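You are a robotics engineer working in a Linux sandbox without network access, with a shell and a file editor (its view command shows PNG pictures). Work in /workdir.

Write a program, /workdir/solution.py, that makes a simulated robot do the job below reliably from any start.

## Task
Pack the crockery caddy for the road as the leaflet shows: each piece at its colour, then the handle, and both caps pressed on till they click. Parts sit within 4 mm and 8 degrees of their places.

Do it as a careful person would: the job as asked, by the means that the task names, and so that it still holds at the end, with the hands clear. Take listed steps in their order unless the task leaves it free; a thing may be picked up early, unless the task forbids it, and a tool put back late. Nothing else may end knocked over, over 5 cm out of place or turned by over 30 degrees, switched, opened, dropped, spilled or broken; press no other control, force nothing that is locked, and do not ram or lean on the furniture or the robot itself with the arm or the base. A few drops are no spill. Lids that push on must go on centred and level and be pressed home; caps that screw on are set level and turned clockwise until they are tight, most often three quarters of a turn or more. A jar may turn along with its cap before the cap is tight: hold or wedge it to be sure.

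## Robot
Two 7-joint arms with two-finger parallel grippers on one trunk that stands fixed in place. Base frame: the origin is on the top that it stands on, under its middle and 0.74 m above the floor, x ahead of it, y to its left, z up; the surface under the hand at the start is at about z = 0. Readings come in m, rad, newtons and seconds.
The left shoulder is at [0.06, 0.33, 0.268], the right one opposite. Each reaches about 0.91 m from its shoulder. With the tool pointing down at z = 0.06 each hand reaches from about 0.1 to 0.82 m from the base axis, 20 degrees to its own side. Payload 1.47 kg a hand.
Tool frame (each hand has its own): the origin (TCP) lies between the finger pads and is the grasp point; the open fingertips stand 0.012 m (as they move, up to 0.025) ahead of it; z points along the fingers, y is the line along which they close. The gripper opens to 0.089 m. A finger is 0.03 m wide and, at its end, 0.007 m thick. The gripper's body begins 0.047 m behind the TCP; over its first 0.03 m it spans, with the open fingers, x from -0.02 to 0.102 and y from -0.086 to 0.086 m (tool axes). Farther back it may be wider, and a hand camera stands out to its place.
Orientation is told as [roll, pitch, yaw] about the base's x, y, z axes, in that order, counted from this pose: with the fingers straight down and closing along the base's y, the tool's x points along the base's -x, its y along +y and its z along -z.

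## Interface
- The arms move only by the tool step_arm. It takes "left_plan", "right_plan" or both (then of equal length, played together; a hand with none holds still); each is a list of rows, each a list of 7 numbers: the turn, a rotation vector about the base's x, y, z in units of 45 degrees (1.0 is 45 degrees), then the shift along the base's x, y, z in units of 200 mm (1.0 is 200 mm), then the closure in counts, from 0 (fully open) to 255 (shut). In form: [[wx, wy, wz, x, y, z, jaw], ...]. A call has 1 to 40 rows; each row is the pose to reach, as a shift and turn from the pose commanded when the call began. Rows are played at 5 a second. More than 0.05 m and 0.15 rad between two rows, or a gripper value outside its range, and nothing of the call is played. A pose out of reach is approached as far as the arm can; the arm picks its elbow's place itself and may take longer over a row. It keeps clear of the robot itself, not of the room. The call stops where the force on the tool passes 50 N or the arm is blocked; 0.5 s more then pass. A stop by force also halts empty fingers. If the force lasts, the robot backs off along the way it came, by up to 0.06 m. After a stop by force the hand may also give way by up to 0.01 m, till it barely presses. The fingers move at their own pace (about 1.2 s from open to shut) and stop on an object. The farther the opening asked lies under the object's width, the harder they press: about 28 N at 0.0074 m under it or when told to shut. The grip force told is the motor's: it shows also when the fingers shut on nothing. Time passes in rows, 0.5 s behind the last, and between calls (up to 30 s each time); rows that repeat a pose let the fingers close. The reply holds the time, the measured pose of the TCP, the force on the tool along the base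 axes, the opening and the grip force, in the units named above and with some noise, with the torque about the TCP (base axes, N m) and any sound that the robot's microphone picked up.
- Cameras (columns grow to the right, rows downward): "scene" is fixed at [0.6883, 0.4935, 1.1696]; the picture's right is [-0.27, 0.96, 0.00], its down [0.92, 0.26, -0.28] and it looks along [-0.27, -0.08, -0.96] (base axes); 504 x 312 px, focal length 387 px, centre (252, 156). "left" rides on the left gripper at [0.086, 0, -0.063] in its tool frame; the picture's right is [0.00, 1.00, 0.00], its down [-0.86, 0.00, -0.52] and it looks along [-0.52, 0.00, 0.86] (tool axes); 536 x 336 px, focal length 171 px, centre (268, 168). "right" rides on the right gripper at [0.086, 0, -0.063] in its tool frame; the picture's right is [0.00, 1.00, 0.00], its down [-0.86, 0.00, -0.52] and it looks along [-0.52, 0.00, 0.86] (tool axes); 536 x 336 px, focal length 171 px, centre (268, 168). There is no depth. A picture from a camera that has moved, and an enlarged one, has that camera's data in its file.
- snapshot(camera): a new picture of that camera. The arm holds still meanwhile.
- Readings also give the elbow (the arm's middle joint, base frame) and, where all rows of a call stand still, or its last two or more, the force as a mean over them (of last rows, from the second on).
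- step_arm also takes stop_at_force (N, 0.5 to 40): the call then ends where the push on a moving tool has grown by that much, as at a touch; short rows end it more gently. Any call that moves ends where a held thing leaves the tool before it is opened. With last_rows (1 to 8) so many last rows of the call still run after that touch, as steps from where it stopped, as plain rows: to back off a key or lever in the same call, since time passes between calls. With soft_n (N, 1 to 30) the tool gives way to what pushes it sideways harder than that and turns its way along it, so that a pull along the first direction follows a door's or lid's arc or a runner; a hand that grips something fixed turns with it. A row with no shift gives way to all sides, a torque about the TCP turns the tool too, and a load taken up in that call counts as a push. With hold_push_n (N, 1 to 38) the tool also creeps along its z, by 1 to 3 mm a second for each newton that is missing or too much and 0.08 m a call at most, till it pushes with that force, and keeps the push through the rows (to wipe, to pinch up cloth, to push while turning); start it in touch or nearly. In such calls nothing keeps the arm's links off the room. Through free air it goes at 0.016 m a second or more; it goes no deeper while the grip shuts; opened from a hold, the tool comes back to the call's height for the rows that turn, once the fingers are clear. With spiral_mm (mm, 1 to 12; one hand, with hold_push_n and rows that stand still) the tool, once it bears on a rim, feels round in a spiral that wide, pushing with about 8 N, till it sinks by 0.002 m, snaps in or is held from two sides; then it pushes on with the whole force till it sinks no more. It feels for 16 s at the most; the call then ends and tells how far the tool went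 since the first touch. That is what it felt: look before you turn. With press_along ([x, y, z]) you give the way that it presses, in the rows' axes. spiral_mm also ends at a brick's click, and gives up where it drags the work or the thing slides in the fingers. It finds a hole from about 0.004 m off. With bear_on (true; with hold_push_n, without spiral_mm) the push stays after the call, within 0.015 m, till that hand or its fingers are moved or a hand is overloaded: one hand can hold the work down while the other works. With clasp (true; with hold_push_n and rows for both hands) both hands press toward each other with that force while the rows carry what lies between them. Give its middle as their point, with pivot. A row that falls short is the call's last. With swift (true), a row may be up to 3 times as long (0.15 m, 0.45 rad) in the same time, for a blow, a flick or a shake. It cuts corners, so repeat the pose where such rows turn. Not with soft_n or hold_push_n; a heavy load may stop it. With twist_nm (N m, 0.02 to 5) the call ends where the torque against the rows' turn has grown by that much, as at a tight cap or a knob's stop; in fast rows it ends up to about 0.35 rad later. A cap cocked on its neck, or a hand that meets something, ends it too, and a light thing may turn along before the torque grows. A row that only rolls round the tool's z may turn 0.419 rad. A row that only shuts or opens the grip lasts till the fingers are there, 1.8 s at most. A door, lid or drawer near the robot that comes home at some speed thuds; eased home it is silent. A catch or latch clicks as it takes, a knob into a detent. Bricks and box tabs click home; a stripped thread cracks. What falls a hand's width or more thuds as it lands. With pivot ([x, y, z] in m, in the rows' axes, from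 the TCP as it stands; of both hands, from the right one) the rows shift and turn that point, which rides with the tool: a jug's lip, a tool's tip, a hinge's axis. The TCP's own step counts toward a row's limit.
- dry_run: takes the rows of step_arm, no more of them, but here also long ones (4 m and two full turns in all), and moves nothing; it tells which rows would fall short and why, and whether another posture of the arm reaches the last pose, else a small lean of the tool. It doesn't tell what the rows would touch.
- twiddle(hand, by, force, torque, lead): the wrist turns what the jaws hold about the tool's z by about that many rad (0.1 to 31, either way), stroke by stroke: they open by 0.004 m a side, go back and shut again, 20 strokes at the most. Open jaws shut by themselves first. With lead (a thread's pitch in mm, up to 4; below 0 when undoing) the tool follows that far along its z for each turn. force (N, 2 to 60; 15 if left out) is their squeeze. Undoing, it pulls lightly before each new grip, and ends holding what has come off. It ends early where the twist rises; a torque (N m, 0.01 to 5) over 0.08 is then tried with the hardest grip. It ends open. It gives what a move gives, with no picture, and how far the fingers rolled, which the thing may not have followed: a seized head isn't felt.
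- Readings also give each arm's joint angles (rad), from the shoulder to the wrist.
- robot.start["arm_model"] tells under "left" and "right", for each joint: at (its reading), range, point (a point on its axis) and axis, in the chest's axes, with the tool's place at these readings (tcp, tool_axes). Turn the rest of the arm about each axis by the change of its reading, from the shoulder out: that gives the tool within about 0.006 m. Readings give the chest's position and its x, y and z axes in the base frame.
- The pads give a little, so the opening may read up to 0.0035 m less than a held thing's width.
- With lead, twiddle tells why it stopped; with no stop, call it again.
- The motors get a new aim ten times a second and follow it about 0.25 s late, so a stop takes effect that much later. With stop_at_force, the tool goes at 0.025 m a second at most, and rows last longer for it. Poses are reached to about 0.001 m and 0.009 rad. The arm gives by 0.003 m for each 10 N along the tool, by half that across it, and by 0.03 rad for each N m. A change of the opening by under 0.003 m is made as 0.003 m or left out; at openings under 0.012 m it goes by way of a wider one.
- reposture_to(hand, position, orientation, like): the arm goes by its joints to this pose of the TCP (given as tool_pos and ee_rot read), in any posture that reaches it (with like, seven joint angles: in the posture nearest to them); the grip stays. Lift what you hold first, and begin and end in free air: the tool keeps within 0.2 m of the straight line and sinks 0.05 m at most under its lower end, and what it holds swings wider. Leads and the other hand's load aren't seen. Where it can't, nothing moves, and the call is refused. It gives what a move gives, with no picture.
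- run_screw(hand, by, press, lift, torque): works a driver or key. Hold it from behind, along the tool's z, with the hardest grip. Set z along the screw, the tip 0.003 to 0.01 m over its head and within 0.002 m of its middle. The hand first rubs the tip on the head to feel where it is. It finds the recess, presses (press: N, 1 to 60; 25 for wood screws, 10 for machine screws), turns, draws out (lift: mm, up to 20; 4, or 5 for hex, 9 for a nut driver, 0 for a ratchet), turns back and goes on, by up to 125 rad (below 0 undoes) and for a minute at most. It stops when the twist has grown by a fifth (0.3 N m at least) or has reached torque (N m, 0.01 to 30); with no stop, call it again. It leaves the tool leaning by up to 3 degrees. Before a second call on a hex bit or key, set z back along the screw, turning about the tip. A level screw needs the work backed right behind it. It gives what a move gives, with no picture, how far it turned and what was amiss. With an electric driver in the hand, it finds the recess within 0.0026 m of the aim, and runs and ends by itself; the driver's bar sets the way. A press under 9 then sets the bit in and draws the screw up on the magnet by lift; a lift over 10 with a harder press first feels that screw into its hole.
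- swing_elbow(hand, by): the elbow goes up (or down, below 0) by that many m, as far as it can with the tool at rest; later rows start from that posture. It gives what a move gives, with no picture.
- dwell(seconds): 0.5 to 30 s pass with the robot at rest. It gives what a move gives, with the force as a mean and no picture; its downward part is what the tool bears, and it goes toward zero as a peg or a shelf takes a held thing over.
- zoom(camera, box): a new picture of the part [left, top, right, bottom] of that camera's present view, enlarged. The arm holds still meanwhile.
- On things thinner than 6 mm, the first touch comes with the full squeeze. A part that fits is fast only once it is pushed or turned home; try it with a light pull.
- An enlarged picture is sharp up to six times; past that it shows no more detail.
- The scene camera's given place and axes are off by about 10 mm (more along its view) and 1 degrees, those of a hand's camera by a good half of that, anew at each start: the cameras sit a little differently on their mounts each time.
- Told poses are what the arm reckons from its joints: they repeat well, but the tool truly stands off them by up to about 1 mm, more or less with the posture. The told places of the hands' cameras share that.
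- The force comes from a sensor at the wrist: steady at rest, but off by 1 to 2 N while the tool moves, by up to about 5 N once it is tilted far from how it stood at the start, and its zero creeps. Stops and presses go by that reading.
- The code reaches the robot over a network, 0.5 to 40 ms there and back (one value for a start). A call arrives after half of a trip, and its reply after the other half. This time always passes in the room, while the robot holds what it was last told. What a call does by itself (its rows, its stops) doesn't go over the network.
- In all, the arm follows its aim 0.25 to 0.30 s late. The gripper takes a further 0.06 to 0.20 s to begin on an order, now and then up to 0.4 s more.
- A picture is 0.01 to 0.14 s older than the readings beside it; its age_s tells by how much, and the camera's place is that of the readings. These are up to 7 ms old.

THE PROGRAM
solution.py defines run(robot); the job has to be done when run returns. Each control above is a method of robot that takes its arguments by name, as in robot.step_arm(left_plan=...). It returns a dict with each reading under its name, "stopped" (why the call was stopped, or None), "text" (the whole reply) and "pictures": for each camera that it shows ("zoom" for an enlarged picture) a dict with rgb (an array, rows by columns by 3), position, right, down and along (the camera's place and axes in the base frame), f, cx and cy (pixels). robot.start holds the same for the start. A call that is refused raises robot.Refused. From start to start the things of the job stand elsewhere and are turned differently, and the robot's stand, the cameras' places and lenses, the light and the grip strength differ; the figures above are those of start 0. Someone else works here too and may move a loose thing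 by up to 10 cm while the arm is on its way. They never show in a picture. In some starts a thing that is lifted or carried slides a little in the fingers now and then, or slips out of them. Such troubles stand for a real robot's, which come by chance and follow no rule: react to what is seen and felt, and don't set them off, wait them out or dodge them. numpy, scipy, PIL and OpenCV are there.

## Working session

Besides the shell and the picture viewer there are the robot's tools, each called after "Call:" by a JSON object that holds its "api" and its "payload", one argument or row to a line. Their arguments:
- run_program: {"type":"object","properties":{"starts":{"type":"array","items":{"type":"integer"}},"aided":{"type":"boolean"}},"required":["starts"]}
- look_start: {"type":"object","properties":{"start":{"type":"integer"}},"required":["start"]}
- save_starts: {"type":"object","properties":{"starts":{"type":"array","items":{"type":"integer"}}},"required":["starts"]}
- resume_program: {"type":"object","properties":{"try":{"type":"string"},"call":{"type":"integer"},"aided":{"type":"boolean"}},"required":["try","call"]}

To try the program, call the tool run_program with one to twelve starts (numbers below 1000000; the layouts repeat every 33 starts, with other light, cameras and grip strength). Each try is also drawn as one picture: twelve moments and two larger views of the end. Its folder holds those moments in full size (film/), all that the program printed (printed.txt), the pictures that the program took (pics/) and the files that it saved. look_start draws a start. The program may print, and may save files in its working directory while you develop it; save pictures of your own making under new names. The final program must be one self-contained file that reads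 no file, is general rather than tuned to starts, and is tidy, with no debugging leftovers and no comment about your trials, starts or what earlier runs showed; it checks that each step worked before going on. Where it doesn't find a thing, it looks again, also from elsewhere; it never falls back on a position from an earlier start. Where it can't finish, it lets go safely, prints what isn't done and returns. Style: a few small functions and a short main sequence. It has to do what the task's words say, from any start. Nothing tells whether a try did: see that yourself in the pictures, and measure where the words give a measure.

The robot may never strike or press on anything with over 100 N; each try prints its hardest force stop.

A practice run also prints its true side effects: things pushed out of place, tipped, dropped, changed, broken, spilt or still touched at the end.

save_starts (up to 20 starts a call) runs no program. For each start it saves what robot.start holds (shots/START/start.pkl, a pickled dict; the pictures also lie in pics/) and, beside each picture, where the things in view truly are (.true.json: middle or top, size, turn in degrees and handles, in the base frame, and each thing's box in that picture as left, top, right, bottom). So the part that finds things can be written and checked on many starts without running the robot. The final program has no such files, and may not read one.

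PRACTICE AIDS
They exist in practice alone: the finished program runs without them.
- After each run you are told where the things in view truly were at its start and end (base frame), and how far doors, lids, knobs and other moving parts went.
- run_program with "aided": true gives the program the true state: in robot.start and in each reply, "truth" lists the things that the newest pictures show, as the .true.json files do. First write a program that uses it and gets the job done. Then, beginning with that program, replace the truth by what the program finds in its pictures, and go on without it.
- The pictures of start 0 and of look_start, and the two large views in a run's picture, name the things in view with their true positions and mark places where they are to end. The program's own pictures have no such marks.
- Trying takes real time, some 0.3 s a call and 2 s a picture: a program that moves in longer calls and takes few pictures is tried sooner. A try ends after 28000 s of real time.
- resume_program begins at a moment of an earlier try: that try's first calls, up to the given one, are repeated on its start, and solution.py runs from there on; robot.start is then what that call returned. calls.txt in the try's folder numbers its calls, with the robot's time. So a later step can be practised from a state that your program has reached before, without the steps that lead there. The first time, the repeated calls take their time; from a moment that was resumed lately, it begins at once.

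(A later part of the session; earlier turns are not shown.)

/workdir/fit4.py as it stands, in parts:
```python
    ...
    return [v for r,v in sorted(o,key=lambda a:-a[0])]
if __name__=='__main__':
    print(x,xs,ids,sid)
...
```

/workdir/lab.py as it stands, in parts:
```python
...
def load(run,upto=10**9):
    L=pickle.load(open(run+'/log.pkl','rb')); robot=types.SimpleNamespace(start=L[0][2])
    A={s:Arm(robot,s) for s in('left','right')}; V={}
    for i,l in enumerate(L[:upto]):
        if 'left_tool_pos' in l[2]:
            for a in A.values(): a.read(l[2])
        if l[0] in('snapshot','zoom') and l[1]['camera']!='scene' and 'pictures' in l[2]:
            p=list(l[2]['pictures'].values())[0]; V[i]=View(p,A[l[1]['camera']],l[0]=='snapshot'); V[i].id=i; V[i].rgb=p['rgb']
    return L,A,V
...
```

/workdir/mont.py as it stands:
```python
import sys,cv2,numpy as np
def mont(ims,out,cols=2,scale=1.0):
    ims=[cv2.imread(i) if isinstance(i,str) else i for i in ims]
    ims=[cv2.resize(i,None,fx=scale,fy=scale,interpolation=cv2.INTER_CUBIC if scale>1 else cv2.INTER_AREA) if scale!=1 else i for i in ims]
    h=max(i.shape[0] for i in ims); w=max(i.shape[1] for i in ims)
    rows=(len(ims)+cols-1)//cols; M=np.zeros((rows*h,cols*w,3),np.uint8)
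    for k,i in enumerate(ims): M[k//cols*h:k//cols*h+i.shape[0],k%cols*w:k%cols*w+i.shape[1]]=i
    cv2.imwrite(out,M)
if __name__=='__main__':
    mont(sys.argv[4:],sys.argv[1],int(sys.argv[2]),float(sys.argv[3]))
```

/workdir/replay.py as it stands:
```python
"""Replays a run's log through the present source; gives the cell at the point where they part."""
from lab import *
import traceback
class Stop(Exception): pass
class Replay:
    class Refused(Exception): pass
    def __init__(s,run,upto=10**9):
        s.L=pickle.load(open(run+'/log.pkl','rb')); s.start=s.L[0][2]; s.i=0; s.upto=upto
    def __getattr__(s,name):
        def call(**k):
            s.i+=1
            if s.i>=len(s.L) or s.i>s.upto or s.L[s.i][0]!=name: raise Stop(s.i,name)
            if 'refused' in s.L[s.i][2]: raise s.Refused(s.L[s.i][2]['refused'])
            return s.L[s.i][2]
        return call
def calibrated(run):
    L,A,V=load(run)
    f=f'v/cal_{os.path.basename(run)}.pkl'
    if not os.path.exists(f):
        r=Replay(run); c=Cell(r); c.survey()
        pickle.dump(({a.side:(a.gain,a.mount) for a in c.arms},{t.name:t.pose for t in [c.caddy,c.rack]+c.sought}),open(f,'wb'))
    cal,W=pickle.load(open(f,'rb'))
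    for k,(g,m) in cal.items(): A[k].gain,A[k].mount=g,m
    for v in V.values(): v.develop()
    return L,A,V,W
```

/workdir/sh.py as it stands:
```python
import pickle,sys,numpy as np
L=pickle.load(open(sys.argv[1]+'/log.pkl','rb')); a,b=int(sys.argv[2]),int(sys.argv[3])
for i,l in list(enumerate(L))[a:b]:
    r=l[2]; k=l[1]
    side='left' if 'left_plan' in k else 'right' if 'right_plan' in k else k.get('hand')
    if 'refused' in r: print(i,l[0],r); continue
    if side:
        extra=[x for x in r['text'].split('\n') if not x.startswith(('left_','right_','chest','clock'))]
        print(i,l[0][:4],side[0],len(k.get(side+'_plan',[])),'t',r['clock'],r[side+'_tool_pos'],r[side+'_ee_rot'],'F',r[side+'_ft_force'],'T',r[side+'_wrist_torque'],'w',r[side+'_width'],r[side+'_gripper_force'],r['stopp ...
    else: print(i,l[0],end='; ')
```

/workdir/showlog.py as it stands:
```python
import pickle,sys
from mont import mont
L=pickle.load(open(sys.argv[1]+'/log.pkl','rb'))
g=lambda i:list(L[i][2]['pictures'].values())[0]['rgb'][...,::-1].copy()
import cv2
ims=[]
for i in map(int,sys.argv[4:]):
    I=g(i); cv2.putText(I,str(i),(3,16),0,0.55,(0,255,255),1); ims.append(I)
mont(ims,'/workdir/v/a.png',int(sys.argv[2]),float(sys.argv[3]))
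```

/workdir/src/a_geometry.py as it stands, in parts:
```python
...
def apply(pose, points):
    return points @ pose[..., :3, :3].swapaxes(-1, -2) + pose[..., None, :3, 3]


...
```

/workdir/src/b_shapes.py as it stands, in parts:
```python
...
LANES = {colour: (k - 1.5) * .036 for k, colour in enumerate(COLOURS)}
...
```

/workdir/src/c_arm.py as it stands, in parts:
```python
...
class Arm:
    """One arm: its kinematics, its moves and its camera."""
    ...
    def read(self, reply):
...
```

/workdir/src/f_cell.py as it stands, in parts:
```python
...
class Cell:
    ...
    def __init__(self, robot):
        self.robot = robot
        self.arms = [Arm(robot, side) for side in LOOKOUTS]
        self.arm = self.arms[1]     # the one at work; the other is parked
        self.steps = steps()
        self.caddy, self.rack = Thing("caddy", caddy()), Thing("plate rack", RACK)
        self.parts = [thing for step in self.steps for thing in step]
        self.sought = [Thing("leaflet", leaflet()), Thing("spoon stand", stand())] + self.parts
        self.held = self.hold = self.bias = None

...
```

```bash
cd /workdir && python showlog.py runs/010_start6 3 1 834 835 870 883 888 889; for s in 2 3 4 5 7 8 9 10 11; do echo == $s; grep -n -v -E "there|width|bias|caddy|seated" runs/010_start$s/notes.txt | tail -16 | cut -d: -f2- | cut -c1-110; done
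```

```text
== 2
 424   hold 0.570 [-0.361 -0.229 0.279] 0.218 0.647 58.500
 428   hold 0.581 [-0.357 -0.447 0.032] 0.154 0.738 58.500
 430   down [0.256 -0.156 0.300] [0.200 0.300 0.000]
 451 red egg cup 0.816 left tilt 0.000
 469   hold 10.254 [-0.2 -0.0 2.5] 11.928 0.758 41.100
 473   hold 1.642 [1.2 -0.9 -0.6] 0.280 0.807 41.100
 477   hold 9.842 [2.4 -1.9 3.8] 12.505 0.641 41.100
 479   down [0.4 0.0 11.9] [0.100 -0.100 0.000]
 480   spiral [3.3 -2.0 11.1] [0.1 4.1 6.0] 40.800
 484   hold 2.200 [0.2 -2.0 0.1] 3.236 0.597 40.800
 486   down [0.1 -0.5 11.0] [-0.100 -0.100 0.600]
 487   spiral [0.7 -2.8 10.9] [1.8 4.9 4.9] 40.500
 491   hold 2.910 [0.6 -2.6 0.1] 4.461 0.575 40.500
 493   down [0.6 -0.1 10.9] [-0.100 0.000 0.500]
 494   spiral [2.6 -1.1 10.5] [-0.4 5.7 6.6] 40.500
 495 TROUBLE red egg cup it does not go into its place
== 3
 621   hold 1.558 [-1.3 -0.7 0.4] 0.783 0.824 7.100
 625   hold 5.734 [-0.4 -0.5 -3.7] 1.820 0.713 7.100
 627   down [0.654 -0.521 -0.282] [-0.2 -0.2 2.8]
 649 salt pot 4.310 left tilt -29.221
 667   hold 4.994 [-0.0 -0.6 -1.5] 3.566 0.731 33.600
 671   hold 5.625 [1.4 -0.9 1.4] 3.462 0.759 33.600
 675   hold 0.819 [-0.673 0.386 0.180] 0.208 0.812 33.600
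 677   down [0.4 0.2 21.5] [0.100 -0.200 0.200]
 678   spiral [0.4 -0.5 21.5] [4.8 5.3 7.4] 33.600
 682   hold 5.909 [5.4 0.2 -1.3] 3.139 0.457 33.600
 684   down [0.3 -1.0 20.5] [1.3 2.0 -0.2]
 685   spiral [0.9 -0.4 18.9] [0.7 -2.4 7.0] 33.600
 689   hold 13.323 [11.9 1.7 -1.9] 10.595 0.491 33.600
 691   down [0.8 1.6 17.1] [0.700 0.100 0.100]
 692   spiral [1.6 1.4 14.6] [1.4 0.7 4.6] 33.600
 693 TROUBLE salt pot it does not go into its place
== 4
 567   hold 0.664 [0.563 0.065 0.311] 0.127 0.607 41.600
 571   hold 1.094 [0.431 -0.013 0.710] 0.393 0.772 41.300
 573   down [0.477 -0.208 0.004] [0.700 0.600 -0.700]
 593 red spoon 0.733 left tilt -19.481
 610   hold 4.842 [-1.2 -0.6 2.7] 1.082 0.708 7.300
 615   hold 10.876 [9.2 -2.5 5.0] 1.395 0.456 7.600
 619   hold 5.352 [-4.7 2.5 -0.3] 1.984 0.744 7.600
 621   down [1.3 -0.5 25.6] [3.1 0.5 -0.9]
 622   spiral [6.3 -0.9 7.9] [0.900 0.500 -0.100] 7.600
 626   hold 1.998 [2.0 0.0 -0.3] 0.950 0.753 7.600
 628   down [1.8 -0.3 25.2] [2.2 0.4 -1.5]
 629   spiral [7.2 -0.5 7.8] [0.100 0.300 0.000] 7.600
 633   hold 2.940 [2.9 -0.0 -0.3] 1.549 0.763 7.600
 635   down [1.0 1.1 27.2] [2.2 -0.2 -1.8]
 636   spiral [8.5 -1.6 7.8] [0.100 0.500 -0.800] 7.600
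 637 TROUBLE red spoon it does not go into its place
== 5
 438   hold 0.993 [-0.376 0.912 -0.059] 0.125 0.610 42.100
 442   hold 1.019 [-0.199 0.958 -0.229] 0.160 0.802 42.100
 444   down [0.594 0.228 0.099] [-0.200 -0.400 0.300]
 465 red spoon 1.373 left tilt -29.221
 482   hold 1.800 [0.233 -0.546 0.649] 0.428 0.785 7.100
 486   hold 3.581 [1.8 0.2 1.8] 0.566 0.706 7.600
 490   hold 8.898 [1.8 -0.3 2.3] 2.707 0.727 7.600
 492   down [-0.2 -0.1 22.4] [1.1 0.2 -0.8]
 493   spiral [5.4 0.3 4.5] [0.200 0.100 0.100] 7.600
 497   hold 2.802 [2.6 -0.2 1.0] 0.506 0.759 7.100
 499   down [0.9 0.0 20.9] [1.9 -0.2 -0.6]
 500   spiral [5.3 0.1 4.4] [-0.200 0.200 0.800] 7.600
 504   hold 2.119 [1.8 -0.4 1.1] 0.112 0.734 7.100
 506   down [0.9 -0.5 21.5] [2.2 -0.1 -1.6]
 507   spiral [5.7 0.3 4.4] [0.100 0.700 0.600] 7.600
 508 TROUBLE red spoon it does not go into its place
== 7
 531   hold 4.446 [1.1 0.6 -4.2] 0.586 0.675 7.600
 535   hold 3.183 [1.0 -0.4 1.4] 0.736 0.779 7.600
 537   down [0.6 -0.1 2.2] [0.700 0.300 0.600]
 540 yellow spoon 3.236 left tilt -0.000
 559   hold 1.098 [-0.3 0.3 -1.0] 0.067 0.807 7.600
 566   hold 22.953 [8.1 -3.0 16.0] 3.581 0.556 7.600
 570   hold 10.229 [-3.6 2.6 -7.1] 2.024 0.710 7.600
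 572   down [0.7 0.2 53.3] [0.1 1.0 1.7]
 573   spiral [3.7 -0.7 9.3] [-0.100 0.500 0.700] 7.100
 577   hold 5.830 [-2.8 0.5 -3.9] 0.763 0.769 7.600
 579   down [0.8 -0.8 5.6] [1.6 0.4 1.0]
 580   spiral [2.8 -0.4 5.1] [-2.2 0.1 7.6] 7.600
 584   hold 0.819 [0.618 0.191 0.476] 0.259 0.799 7.600
 586   down [0.6 -0.8 5.0] [2.1 0.8 0.3]
 587   spiral [2.9 -0.4 4.4] [-2.6 0.3 9.0] 7.600
 588 TROUBLE yellow spoon it does not go into its place
== 8
  71 red plate 2.799 left tilt -29.317
  88   hold 18.982 [11.1 -0.3 7.7] 3.680 0.661 3.300
  92   hold 4.048 [1.4 0.4 2.3] 0.915 0.716 3.300
  96   hold 2.073 [0.2 0.5 1.6] 0.271 0.693 3.300
  98   down [1.2 -0.7 19.7] [1.3 0.2 -0.5]
  99   spiral [6.6 0.1 9.4] [0.000 0.200 0.600] 3.300
 103   hold 2.229 [0.1 0.8 1.8] 0.341 0.726 3.300
 105   down [1.3 0.4 18.2] [1.1 -0.2 -1.1]
 106   spiral [5.7 -0.1 9.6] [0.400 0.100 0.400] 3.300
 110   hold 1.792 [0.5 0.5 1.1] 0.368 0.713 3.300
 112   down [1.3 -0.1 16.7] [0.800 0.100 -0.700]
 113   spiral [4.3 0.1 9.7] [0.600 0.000 -0.100] 3.300
 114 TROUBLE red plate it does not go into its place
== 9
 548   hold 2.068 [0.0 -0.2 -1.2] 0.630 0.633 7.400
 552   hold 1.763 [0.9 -0.5 1.2] 0.275 0.794 7.400
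 554   down [0.353 0.067 0.047] [0.000 0.400 0.800]
 557 green spoon 3.050 left tilt 9.740
 574   hold 3.454 [0.7 0.6 3.1] 0.389 0.670 7.000
 578   hold 0.949 [-0.336 0.352 0.738] 0.288 0.720 7.400
 582   hold 7.518 [-2.5 0.1 5.8] 1.022 0.544 7.400
 584   down [-0.9 -0.2 15.5] [-0.6 0.3 1.0]
 585   spiral [-1.7 -0.7 9.9] [0.2 0.2 1.5] 7.400
 589   hold 3.280 [-2.5 0.4 2.1] 0.647 0.584 7.400
 591   down [-0.0 0.7 26.0] [-1.0 0.1 0.8]
 592   spiral [-3.8 -0.2 12.1] [0.1 0.0 1.4] 7.400
 596   hold 9.567 [-1.9 -0.2 -6.8] 3.275 0.610 7.400
 598   down [-0.6 0.1 4.8] [-0.500 -0.200 0.700]
 599   spiral [0.7 2.1 4.4] [-1.2 -1.2 9.0] 7.400
 600 TROUBLE green spoon it does not go into its place
== 10
 180   hold 9.371 [-5.5 -0.2 1.7] 2.411 0.465 3.100
 185   hold 6.664 [3.6 -0.7 -1.8] 1.771 0.492 3.100
 189   hold 3.667 [-2.1 0.5 -0.4] 1.021 0.495 3.100
 191   down [-0.307 -0.082 -0.146] [-0.700 0.300 0.200]
 212 red cup 1.749 left tilt -29.221
 230   hold 0.347 [0.033 0.027 0.048] 0.191 0.804 58.900
 237   hold 8.334 [-2.6 -5.0 3.3] 6.724 0.461 58.900
 241   hold 1.191 [0.3 1.1 -0.2] 0.429 0.596 58.900
 243   down [0.0 -1.4 20.9] [-1.6 -2.1 -0.9]
 244   spiral [1.0 -0.7 3.6] [1.1 3.3 8.7] 58.300
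 248   hold 2.053 [-0.8 -1.2 -1.3] 0.382 0.694 58.300
 250   down [0.3 0.5 3.6] [0.300 -0.400 0.700]
 251   spiral [-1.3 -0.6 2.1] [3.8 -0.3 7.9] 58.300
 254 blue cup 3.255 left tilt 38.961
 272   hold 1.628 [0.7 -1.0 -0.8] 0.661 0.929 58.300
 273 TROUBLE blue cup the arm was stopped on its way
== 11
 486   hold 0.603 [0.171 0.267 0.446] 0.247 0.787 42.000
 490   hold 0.755 [0.448 0.244 0.500] 0.079 0.861 42.000
 492   down [0.477 -0.122 -0.304] [-0.8 -0.1 2.8]
 513 red spoon 0.587 left tilt -9.740
 530   hold 0.828 [0.367 0.589 -0.407] 0.459 0.740 7.600
 534   hold 17.968 [8.5 -3.1 9.5] 3.030 0.482 7.600
 538   hold 7.038 [-4.4 2.8 -4.3] 1.608 0.766 7.600
 540   down [0.5 0.1 13.1] [2.9 -0.3 -1.9]
 541   spiral [2.4 -0.9 5.8] [0.0 -0.5 1.3] 7.600
 545   hold 2.435 [0.656 0.178 -0.773] 1.188 0.800 7.600
 547   down [1.2 0.1 12.8] [4.0 -0.2 -1.8]
 548   spiral [4.0 0.2 5.6] [0.0 -0.4 1.4] 7.600
 552   hold 2.444 [0.9 0.5 -1.0] 1.240 0.803 7.600
 554   down [1.3 0.1 14.4] [1.6 -0.4 -0.4]
 555   spiral [4.5 -0.7 5.7] [-0.200 -0.200 0.900] 7.600
 556 TROUBLE red spoon it does not go into its place
```

View /workdir/v/a.png

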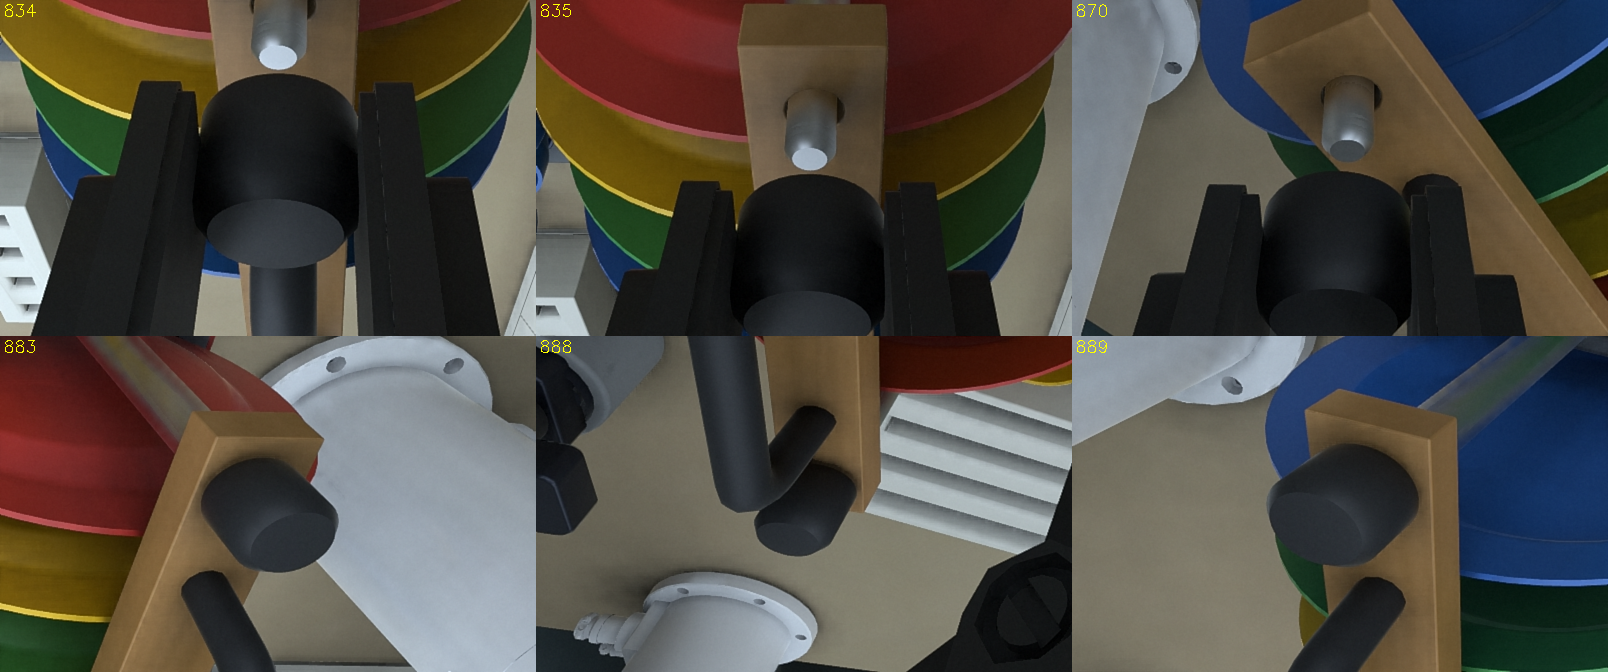

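```bash
cd /workdir && cat > holds.py <<'E'
from lab import *
import re
def episodes(run):
    """(name, [snapshot ids while held])"""
    notes=[l for l in open(run+'/notes.txt')]
    eps=[];cur=None
    for l in notes:
        m=re.match(r' *(\d+) (\S.*?) (\d+\.\d+|inf) (left|right) tilt (\S+)',l)
        if m: cur=dict(name=m[2],side=m[4],tilt=float(m[5]),ids=[],notes=[]); eps.append(cur)
        m=re.match(r' *(\d+)   (bias|hold|there) (.*)',l)
        if m and cur and (m[2]!='there' or (not cur['ids'] and cur['name'] in m[3])): cur['ids'].append(int(m[1])); cur['notes'].append(m[2]+' '+m[3][:6])
    return eps
if __name__=='__main__':
  for run in sys.argv[1:]:
    L=pickle.load(open(run+'/log.pkl','rb')); robot=types.SimpleNamespace(start=L[0][2]); A={s:Arm(robot,s) for s in('left','right')}
    print(run)
    for e in episodes(run):
        out=[];p0=None
        for i,n in list(zip(e['ids'],e['notes']))[1:]:
            a=A[e['side']]; a.read(L[i][2]); t=[x for x in L[i][2]['truth'] if x['name'].replace('picnic ','')==e['name']]
            if not t: out.append('--'); continue
            p=apply(inv(a.pose),np.array([t[0]['centre']]))[0]*1000
            if p0 is None: p0=p
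            d=p-p0
            out.append(('(%.0f %.0f %.0f t%d)'%(*d,t[0]['tilt']) if norm(d)>1.9 else '.')+(n[5:9] if n.startswith('hold') and float(n[5:9])>3 else ''))
        if any(o not in('.','--') for o in out): print('  ',e['name'],int(e['tilt']),e['ids'][1:2],' '.join(out))
E
python holds.py runs/010_start{2,3,4,5,6,7,8,9,10,11}
```

```text
runs/010_start2Traceback (most recent call last):
  File "/workdir/holds.py", line 20, in <module>
    a=A[e['side']]; a.read(L[i][2]); t=[x for x in L[i][2]['truth'] if x['name'].replace('picnic ','')==e['name']]
                    ~~~~~~^^^^^^^^^
  File "<string>", line 330, in read
KeyError: 'left_ee_rot'
```

```bash
cd /workdir && sed -i "s/a=A\[e\['side'\]\]; a.read(L\[i\]\[2\]);/a=A[e['side']]; a.read([l[2] for l in L[i-8:i+1] if 'left_ee_rot' in l[2]][-1]);/" holds.py && python holds.py runs/010_start{2,3,4,5,6,7,8,9,10,11}
```

```text
runs/010_start2
   red plate -29 [85] . .3.57 . .24.7
   yellow plate -29 [116] . .26.5 .3.16 .
   green plate -29 [147] . . .35.6 .9.19
   blue plate -39 [188] . .51.1 .3.45 .8.34
   blue cup -19 [319] . . .6.77 .7.09
   yellow cup -29 [351] . .7.09 . .
   green cup -29 [383] . .6.27 . .6.97
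   red egg cup 0 [465] . .10.2 . .9.84 . (1 2 -1 t25)
runs/010_start3
   red plate -28 [86] . .5.58 .4.96 .3.95
   yellow plate -18 [116] . . .3.53 .
   green plate -29 [146] . .22.3 . .4.31
   blue plate -39 [177] . .18.2 .11.8 .13.3
   red cup -29 [226] . .7.92 (-2 -1 -2 t9)4.10 (-2 0 -2 t7)
   blue cup 29 [262] . . .3.43 .
   yellow cup -29 [292] . .6.09 . .
   red spoon -9 [514] . . .16.8 .9.31 .8.11
   green spoon -9 [582] . .5.16 .5.30 .
   blue spoon 9 [613] . .3.78 . .5.73
runs/010_start4
   red plate -9 [86] . . .3.12 .
   green plate -29 [148] . (2 -0 4 t86)8.97 (1 -0 4 t89)9.28 (1 0 4 t89)7.12
   blue plate -38 [266] . .6.14 .5.87 .8.65
   yellow cup -29 [382] . .8.52 . .
   green cup -29 [415] . .5.94 .5.48 .3.25
   red egg cup 19 [465] . .16.7 .5.08 .4.78
   red spoon -19 [606] . .4.84 .10.8 .5.35 . .
runs/010_start5
   red plate -28 [84] . .4.56 .11.2 .
   yellow plate -29 [114] . .3.54 .3.19 .13.0
   green plate -29 [145] . . .4.56 .13.1
   blue plate -39 [176] . .13.6 .4.01 .
   red cup -29 [226] . . .7.72 .
   red spoon -29 [478] . . .3.58 .8.89 . .
runs/010_start6
   red plate -29 [86] . .3.11 . .
   green plate -29 [146] . .6.30 .3.45 .3.24
   blue plate -39 [176] . .9.38 . .
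   blue egg cup -9 [460] . . .7.97 .6.55
   red spoon -9 [508] . . .12.1 .7.49
   blue spoon -9 [608] . . .7.09 .
runs/010_start7
   red plate -29 [85] . .7.83 .9.15 .4.99
   yellow plate 0 [115] . . (-0 1 5 t90)4.40 (0 -0 5 t89)5.93
   green plate -28 [146] . .7.32 .11.0 .9.09
   blue plate -39 [176] . .6.21 (5 1 4 t90)11.0 (11 -1 7 t89)12.5
   red cup -29 [225] . . .6.99 .
   yellow cup -29 [291] . .7.63 . .
   green cup -29 [324] . .6.13 . .
   red spoon -9 [523] . . (2 -1 4 t0)4.44 (1 -0 4 t0)3.18
   yellow spoon 0 [555] . . .22.9 .10.2 .5.83 .
runs/010_start8
   red plate -29 [84] . .18.9 .4.04 . . (3 0 -1 t90)
runs/010_start9
   red plate -28 [85] . .3.64 .10.7 .5.73
   yellow plate -29 [116] . . . .3.05
   green plate -29 [146] . . .7.93 .
   blue plate -39 [176] . .34.3 .11.7 .6.36
   red cup -38 [225] . .4.11 .3.24 .
   yellow cup -29 [292] . . .7.68 .
   red spoon -9 [510] . . .7.46 .6.09
   green spoon 9 [570] . .3.45 . .7.51 (2 -1 -0 t2)3.28 (3 -1 0 t3)9.56
runs/010_start10
   red plate -29 [84] . .5.88 . .
   green plate -28 [145] . .7.49 . .
   blue plate -39 [176] . .9.37 .6.66 .3.66
   red cup -29 [226] . . .8.33 . (2 -1 -1 t3)
runs/010_start11
   red plate -29 [85] . .10.0 . .
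   yellow plate -28 [116] . .11.5 .8.19 .
   green plate -29 [146] . .6.17 .3.24 .
   blue plate -39 [176] . . .3.01 .
   blue cup -19 [258] . . . .3.40
   yellow cup -29 [289] . .8.09 . . .4.21
   red spoon -9 [526] . . .17.9 .7.03 . .
```

```bash
cd /workdir && python - <<'E'
import json
d=json.load(open('shots/6/pics/000_scene.true.json'))
print([k for k in d]); 
for k in d:
    if k!='things': print(k,str(d[k])[:1500])
for t in d['things'][:30]: print({k:v for k,v in t.items() if k not in('box',)})
E
grep -c " right tilt" runs/010_start*/notes.txt; python sh.py runs/010_start4 176 181 | cut -c1-260; ls start0 start0/pics runs/010_start6/film
```

```text
['time_s', 'things']
time_s 0.0
{'name': 'red picnic plate', 'centre': [0.282, 0.009, 0.089], 'size': [0.17, 0.17, 0.014], 'yaw': 77.0, 'tilt': 86, 'foot_top_z': [0.003, 0.174]}
{'name': 'red picnic cup', 'centre': [0.183, 0.619, 0.043], 'size': [0.06, 0.058, 0.085], 'yaw': -4.0, 'tilt': 0, 'foot_top_z': [0.0, 0.085]}
{'name': 'red egg cup', 'centre': [0.507, 0.009, 0.019], 'size': [0.042, 0.042, 0.038], 'yaw': -52.0, 'tilt': 0, 'foot_top_z': [0.0, 0.038]}
{'name': 'red picnic spoon', 'centre': [0.333, 0.728, 0.073], 'size': [0.012, 0.032, 0.146], 'yaw': 156.0, 'tilt': 0, 'foot_top_z': [0.0, 0.146]}
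{'name': 'yellow picnic plate', 'centre': [0.267, -0.061, 0.089], 'size': [0.17, 0.17, 0.014], 'yaw': 77.0, 'tilt': 86, 'foot_top_z': [0.003, 0.174]}
{'name': 'yellow picnic cup', 'centre': [0.335, 0.542, 0.043], 'size': [0.06, 0.058, 0.085], 'yaw': -159.0, 'tilt': 0, 'foot_top_z': [0.0, 0.085]}
{'name': 'yellow egg cup', 'centre': [0.394, -0.209, 0.019], 'size': [0.042, 0.042, 0.038], 'yaw': -153.0, 'tilt': 0, 'foot_top_z': [0.0, 0.038]}
{'name': 'yellow picnic spoon', 'centre': [0.528, 0.534, 0.073], 'size': [0.012, 0.032, 0.146], 'yaw': -63.0, 'tilt': 0, 'foot_top_z': [0.0, 0.146]}
{'name': 'green picnic plate', 'centre': [0.29, 0.045, 0.089], 'size': [0.17, 0.17, 0.014], 'yaw': 77.0, 'tilt': 86, 'foot_top_z': [0.003, 0.174]}
{'name': 'green picnic cup', 'centre': [0.275, 0.655, 0.043], 'size': [0.06, 0.058, 0.085], 'yaw': 118.0, 'tilt': 0, 'foot_top_z': [0.0, 0.085]}
{'name': 'green egg cup', 'centre': [0.436, -0.142, 0.019], 'size': [0.042, 0.042, 0.038], 'yaw': -8.0, 'tilt': 0, 'foot_top_z': [0.0, 0.038]}
{'name': 'green picnic spoon', 'centre': [0.252, 0.521, 0.073], 'size': [0.012, 0.032, 0.146], 'yaw': -86.0, 'tilt': 0, 'foot_top_z': [0.0, 0.146]}
{'name': 'blue picnic plate', 'centre': [0.274, -0.026, 0.089], 'size': [0.17, 0.17, 0.014], 'yaw': 77.0, 'tilt': 86, 'foot_top_z': [0.003, 0.174]}
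{'name': 'blue picnic cup', 'centre': [0.338, 0.814, 0.043], 'size': [0.06, 0.058, 0.085], 'yaw': -128.0, 'tilt': 0, 'foot_top_z': [0.0, 0.085]}
{'name': 'blue egg cup', 'centre': [0.431, 0.027, 0.019], 'size': [0.042, 0.042, 0.038], 'yaw': 85.0, 'tilt': 0, 'foot_top_z': [0.0, 0.038]}
{'name': 'blue picnic spoon', 'centre': [0.2, 0.711, 0.073], 'size': [0.012, 0.032, 0.146], 'yaw': 132.0, 'tilt': 0, 'foot_top_z': [0.0, 0.146]}
runs/010_start10/notes.txt:0
runs/010_start11/notes.txt:0
runs/010_start2/notes.txt:0
runs/010_start3/notes.txt:0
runs/010_start4/notes.txt:2
runs/010_start5/notes.txt:2
runs/010_start6/notes.txt:0
runs/010_start7/notes.txt:0
runs/010_start8/notes.txt:0
runs/010_start9/notes.txt:0
176 step l 3 t 209.6 [0.2591, -0.0451, 0.1859] [-0.011, -0.679, 3.0] F [0.2, 0.0, -1.6] T [0.01, 0.2, 0.02] w 0.0033 25.4  left joints allow a turn about the tool's z of: [3.665, -2.443] [2.9s]
177 snapshot; 178 zoom; 179 step l 5 t 211.0 [0.2599, -0.0456, 0.2157] [-0.012, -0.679, 3.002] F [-0.1, -0.1, -2.0] T [0.05, 0.19, -0.02] w 0.0 22.5 stopped in row 5 (left hand): the held thing left the tool; the commanded pose is now the measured one left joi
180 step l 3 t 212.5 [0.2599, -0.0456, 0.2156] [-0.012, -0.679, 3.002] F [-0.2, 0.0, -1.6] T [0.02, 0.14, 0.0] w 0.0099 0.1  left joints allow a turn about the tool's z of: [3.665, -2.443] [1.7s]
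runs/010_start6/film:
00_0s.png
01_38s.png
02_88s.png
03_130s.png
04_195s.png
05_281s.png
06_352s.png
07_496s.png
08_688s.png
09_893s.png
10_944s.png
11_1089s.png

start0:
pics

start0/pics:
000_left.json
000_left.png
000_right.json
000_right.png
000_scene.json
000_scene.png
```

```bash
cd /workdir && cat start0/pics/000_right.json | head -c 1500; python - <<'E'
import cv2
I=cv2.imread('start0/pics/000_right.png'); print(I.shape)
J=cv2.imread('runs/010_start6/film.png'); print(J.shape)
cv2.imwrite('v/a.png',cv2.resize(I,None,fx=3 if I.shape[1]<600 else 1.5,fy=3 if I.shape[1]<600 else 1.5,interpolation=cv2.INTER_CUBIC))
E
```

```text
{"position": [0.3764, 0.0267, 0.3841], "right": [-0.0002, 1.0, 0.0006], "down": [0.8555, -0.0001, 0.5177], "along": [0.5177, 0.0006, -0.8555], "f": 170.9, "cx": 268.0, "cy": 168.0, "age_s": 0.031}(336, 536, 3)
(1000, 1280, 3)
```

View /workdir/v/a.png

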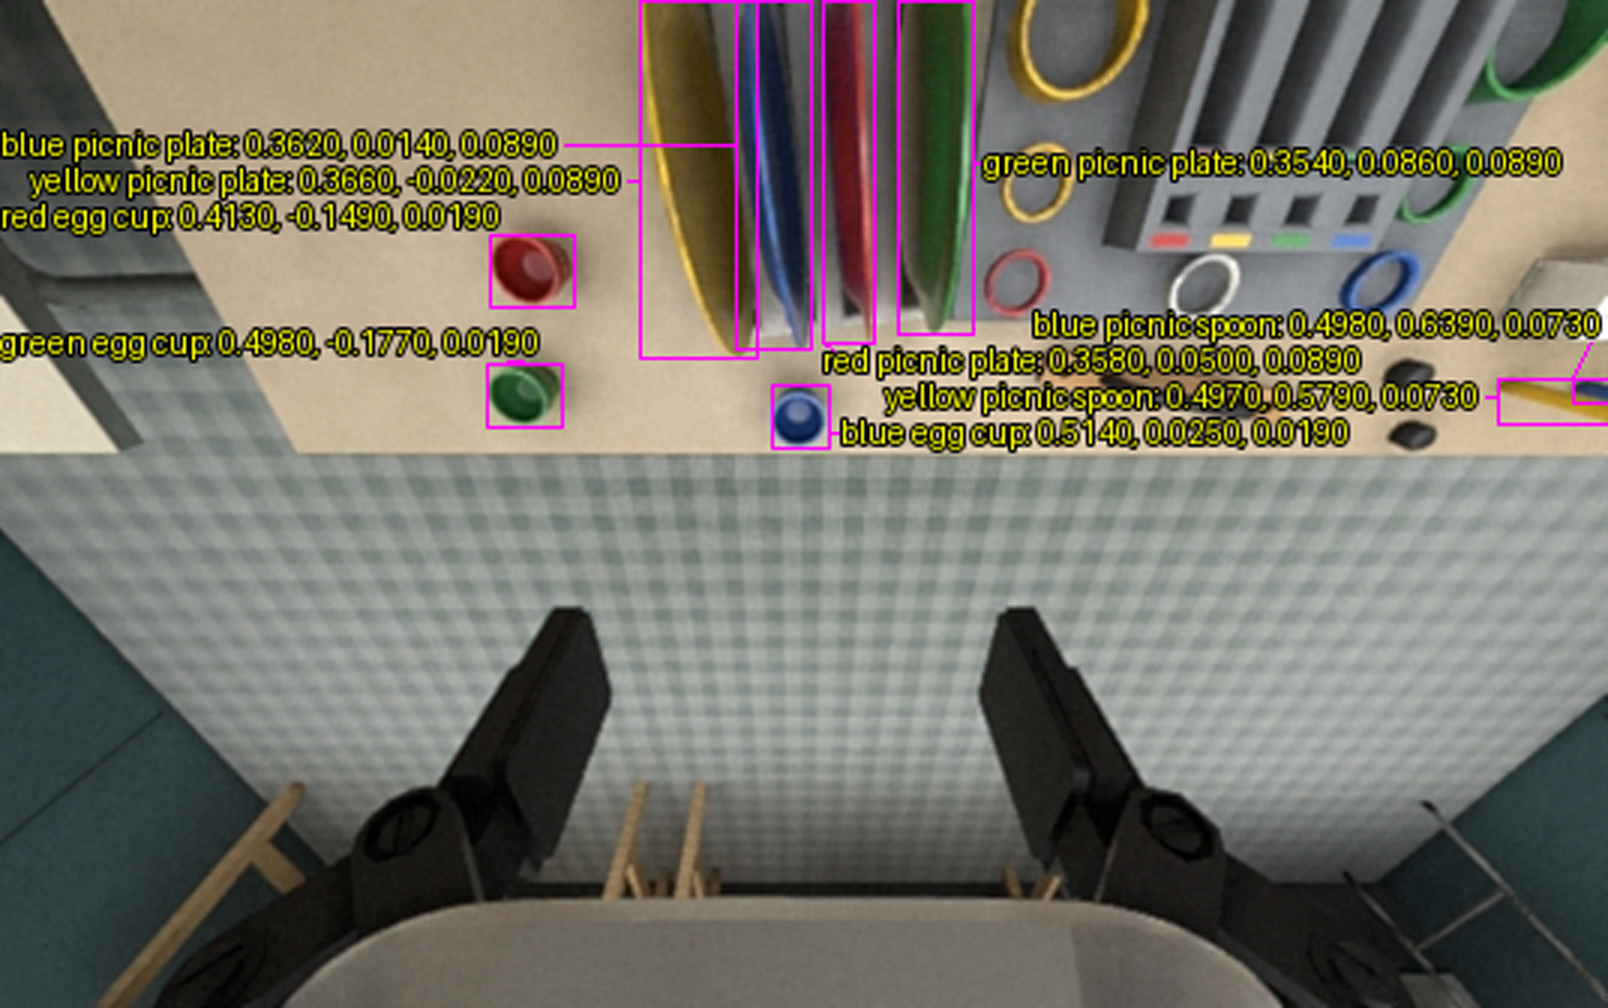

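```bash
cd /workdir && cat > plates.py <<'E'
from holds import *
for run in sys.argv[1:]:
    L=pickle.load(open(run+'/log.pkl','rb'))
    f=f'v/cal_{os.path.basename(run)}.pkl'
    if not os.path.exists(f): calibrated(run)
    W=pickle.load(open(f,'rb'))[1]; C=W['caddy']; cy=yaw(C); ry=yaw(W['plate rack'])
    print(run,'caddy yaw %.1f rack %.1f'%(cy,ry))
    for e in episodes(run):
        if 'plate' not in e['name'] or len(e['ids'])<4: continue
        out=[];last=None;clock=0
        for i,l in enumerate(L):
            clock=l[2].get('clock',clock)
            if l[0]!='snapshot' or (i<e['ids'][-1]-3 and i!=1): continue
            t=[x for x in l[2]['truth'] if x['name'].replace('picnic ','')==e['name']]
            if not t: continue
            t=t[0]; p=apply(inv(C),np.array([t['centre']]))[0]*1000; p[1]-=LANES[e['name'].split()[0]]*1000
            roll=(90-t['tilt'])/np.tan(np.radians(t['yaw']-cy))
            s='x%.0f y%.0f l%d r%.1f'%(p[0],p[1],90-t['tilt'],roll) if t['tilt']<89 else 'x%.0f y%.0f yaw%.0f'%(p[0],p[1],t['yaw']-cy)
            if last is None or norm(p[:2]-last)>1.2: out.append('%ds %s'%(clock,s)); last=p[:2]
        print('  ',e['name'][:3],int(e['tilt']),' | '.join(out[:6]),'| end',s)
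E
python plates.py runs/010_start{2,3,4,5,6,7,9,10,11}
```

```text
Traceback (most recent call last):
  File "/workdir/plates.py", line 5, in <module>
    if not os.path.exists(f): calibrated(run)
                              ^^^^^^^^^^
NameError: name 'calibrated' is not defined
```

```bash
cd /workdir && sed -i 's/^from holds import \*/from holds import *\nfrom replay import calibrated/' plates.py && sed -i 's/r=Replay(run); c=Cell(r); c.survey()/r=Replay(run); c=Cell(r); [a.move(lifted(a.pose, max(0, .37 - a.pose[2, 3]))) for a in c.arms]; c.survey()/' replay.py && time python plates.py runs/010_start{2,3,4,5,6,7,9,10,11} 2>&1 | grep -v search
```

```text
runs/010_start2 caddy yaw 0.0 rack 95.5
   red -29 95s x-1 y0 yaw22 | 112s x-1 y-2 yaw1 | 437s x1 y-3 yaw3 | 588s x2 y-4 yaw7 | end x2 y-5 l2 r9.4
   yel -29 139s x15 y-4 yaw-10 | 157s x-1 y-2 yaw5 | 437s x0 y-3 yaw8 | 588s x1 y-6 l4 r7.9 | end x2 y-6 l4 r7.9
   gre -29 183s x18 y-4 yaw-10 | 201s x1 y-2 yaw3 | 437s x2 y-3 yaw5 | 588s x4 y-4 yaw10 | end x4 y-5 l2 r7.0
   blu -39 237s x2 y-3 yaw-5 | 251s x3 y-2 yaw5 | 437s x4 y-4 l2 r16.3 | 588s x6 y-6 l4 r14.0 | end x7 y-6 l4 r14.0
runs/010_start3 caddy yaw 0.0 rack 98.6
   red -28 95s x-6 y-0 yaw-179 | 109s x5 y-3 l4 r-7.8 | 311s x5 y-5 l4 r-7.8 | 574s x6 y-7 l4 r-7.8 | 726s x4 y-7 l4 r-7.5 | 937s x5 y-6 l4 r-7.5 | end x3 y-7 l4 r-7.5
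   yel -18 135s x-2 y1 yaw174 | 150s x6 y-2 l2 r-4.9 | 311s x5 y-4 l3 r-6.1 | 416s x5 y-6 l3 r-5.4 | 574s x6 y-7 l4 r-6.6 | 726s x4 y-7 l4 r-6.6 | end x4 y-7 l4 r-6.6
   gre -29 176s x13 y1 yaw7 | 193s x-2 y-3 l3 r6.4 | 311s x-3 y-5 l4 r7.9 | 416s x-2 y-6 l4 r7.9 | 726s x-3 y-7 l4 r7.9 | 937s x-1 y-6 l4 r7.9 | end x-4 y-7 l4 r7.9
   blu -39 219s x17 y1 yaw5 | 233s x3 y-3 l4 r7.9 | 311s x2 y-5 l4 r7.9 | 416s x3 y-6 l4 r7.9 | 726s x2 y-7 l4 r7.9 | 937s x4 y-6 l4 r7.9 | end x1 y-7 l4 r7.9
runs/010_start4 caddy yaw -4.4 rack 81.0
   red -9 98s x-0 y-1 yaw157 | 114s x4 y-5 l4 r-4.5 | 470s x5 y-7 l4 r-4.7 | 576s x5 y-5 l4 r-4.8 | end x5 y-5 l4 r-4.8
   yel -9 139s x1 y-2 yaw-150 | 155s x0 y-3 l2 r-0.1 | 470s x1 y-7 l4 r-0.0 | 576s x0 y-5 l4 r-0.1 | end x0 y-5 l4 r-0.2
   gre -29 181s x4 y-1 yaw35 | 196s x3 y-5 l4 r0.8 | 470s x4 y-7 l4 r1.0 | 576s x3 y-5 l4 r1.0 | end x3 y-5 l4 r1.1
   blu -38 292s x6 y-4 yaw-9 | 306s x3 y-4 l2 r-0.9 | 470s x4 y-7 l4 r-1.5 | 626s x4 y-5 l4 r-1.7 | end x4 y-6 l4 r-1.8
runs/010_start5 caddy yaw -0.0 rack 107.8
   red -28 97s x3 y-3 yaw-1 | 112s x-3 y-5 l3 r7.4 | 314s x-4 y-6 l4 r7.8 | end x-5 y-6 l4 r7.8
   yel -29 139s x3 y-3 yaw-23 | 154s x-0 y-5 l4 r7.8 | 314s x-1 y-6 l4 r7.8 | end x-2 y-6 l4 r7.8
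   gre -29 181s x1 y-3 yaw-17 | 196s x-3 y-5 l4 r8.6 | 636s x-5 y-6 l4 r7.8 | end x-5 y-6 l4 r7.8
   blu -39 223s x8 y-2 yaw-2 | 238s x-0 y-4 l2 r7.0 | 314s x-1 y-5 l2 r6.5 | end x-2 y-5 l3 r9.2
runs/010_start6 caddy yaw 0.1 rack 77.3
   red -29 100s x-0 y-2 yaw7 | 115s x-4 y-4 l3 r4.5 | end x-4 y-5 l3 r4.0
   yel -19 142s x1 y1 yaw43 | 156s x-0 y-5 l4 r1.0 | end x-0 y-5 l4 r1.1
   gre -29 184s x3 y0 yaw13 | 198s x-4 y-4 l3 r7.5 | end x-4 y-5 l3 r6.8
   blu -39 226s x5 y-1 yaw6 | 240s x-2 y-5 l4 r7.9 | end x-2 y-5 l4 r7.5
runs/010_start7 caddy yaw 0.1 rack 75.9
   red -29 96s x-1 y-1 yaw161 | 110s x-0 y-4 l4 r-1.8 | 308s x-1 y-7 l4 r-2.2 | 411s x4 y-8 l4 r-4.9 | end x4 y-8 l4 r-5.1
   yel 0 136s x-2 y-1 yaw152 | 151s x3 y-4 l4 r-7.8 | 308s x2 y-7 l4 r-7.8 | 411s x3 y-8 l4 r-7.8 | 468s x4 y-7 l4 r-7.5 | end x4 y-7 l4 r-7.5
   gre -28 177s x-0 y-0 yaw152 | 191s x3 y-4 l4 r-7.8 | 308s x2 y-7 l4 r-7.8 | 411s x3 y-8 l4 r-7.8 | 468s x4 y-7 l4 r-7.5 | end x4 y-7 l4 r-7.5
   blu -39 218s x9 y-0 yaw13 | 231s x-5 y-4 l4 r7.5 | 308s x-7 y-7 l4 r7.5 | 411s x-6 y-8 l4 r7.9 | 468s x-4 y-7 l4 r7.9 | end x-4 y-7 l4 r7.9
runs/010_start9 caddy yaw 0.1 rack 76.8
   red -28 96s x-2 y-2 yaw162 | 111s x5 y-4 l4 r-5.7 | end x5 y-5 l4 r-5.9
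   yel -29 138s x1 y-2 yaw53 | 152s x-2 y-2 yaw134 | 399s x-1 y-3 yaw130 | end x-1 y-3 yaw129
   gre -29 177s x2 y-2 yaw38 | 399s x1 y-5 l4 r2.0 | end x2 y-5 l4 r2.1
   blu -39 218s x28 y-4 yaw-6 | 235s x-2 y-4 l4 r25.5 | 752s x-1 y-5 l4 r25.5 | end x-1 y-5 l4 r25.5
runs/010_start10 caddy yaw -0.1 rack 97.8
   red -29 101s x1 y-1 yaw-5 | 116s x-5 y-3 l2 r6.9 | 343s x-6 y-9 l3 r7.8 | end x-6 y-9 l3 r7.8
   yel -19 142s x1 y-1 yaw49 | 157s x1 y-3 l2 r0.3 | 309s x-0 y-4 l3 r0.4 | 343s x-2 y-9 l4 r0.8 | end x-2 y-9 l4 r0.8
   gre -28 185s x3 y-1 yaw1 | 200s x-4 y-3 l2 r7.4 | 309s x-5 y-4 l2 r6.5 | 343s x-6 y-9 l4 r7.8 | end x-6 y-9 l4 r7.8
   blu -39 227s x1 y-0 yaw9 | 242s x-5 y-4 l4 r6.6 | 343s x-6 y-9 l4 r6.6 | end x-6 y-9 l4 r6.6
runs/010_start11 caddy yaw 0.1 rack 68.4
   red -29 98s x-10 y-2 yaw-173 | 130s x2 y-4 l2 r-6.1 | 411s x3 y-7 l4 r-7.8 | 443s x4 y-9 l4 r-7.8 | end x3 y-9 l4 r-7.5
   yel -28 156s x-4 y0 yaw164 | 171s x2 y-5 l4 r-7.8 | 411s x3 y-7 l4 r-7.8 | 443s x4 y-9 l4 r-7.8 | end x3 y-9 l4 r-7.5
   gre -29 198s x-7 y0 yaw168 | 212s x2 y-5 l4 r-7.8 | 411s x3 y-7 l4 r-7.8 | 443s x4 y-9 l4 r-7.8 | end x3 y-9 l4 r-7.5
   blu -39 238s x1 y0 yaw107 | 252s x4 y-5 l4 r-4.8 | 411s x5 y-7 l4 r-4.8 | 443s x6 y-9 l4 r-5.1 | end x5 y-9 l4 r-5.1
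real	3m3.934s
user	3m8.257s
sys	0m8.393s
```

```bash
cd /workdir && cat > pick.py <<'E'
import pickle,sys,cv2
from mont import mont
ims=[];cache={}
for a in sys.argv[3:]:
    run,ids=a.split(':'); L=pickle.load(open(f'runs/{run.replace("_","_start")}/log.pkl','rb'))
    for i in map(int,ids.split(',')):
        I=list(L[i][2]['pictures'].values())[0]['rgb'][...,::-1].copy(); cv2.putText(I,f'{run}:{i}',(3,16),0,0.55,(0,255,255),1); ims.append(I)
mont(ims,'/workdir/v/a.png',int(sys.argv[1]),float(sys.argv[2]))
E
python pick.py 3 1 010_11:526,533,537 010_10:226,236,240 010_2:465,469,476 010_3:663,667,674
```

```text
(no output)
```

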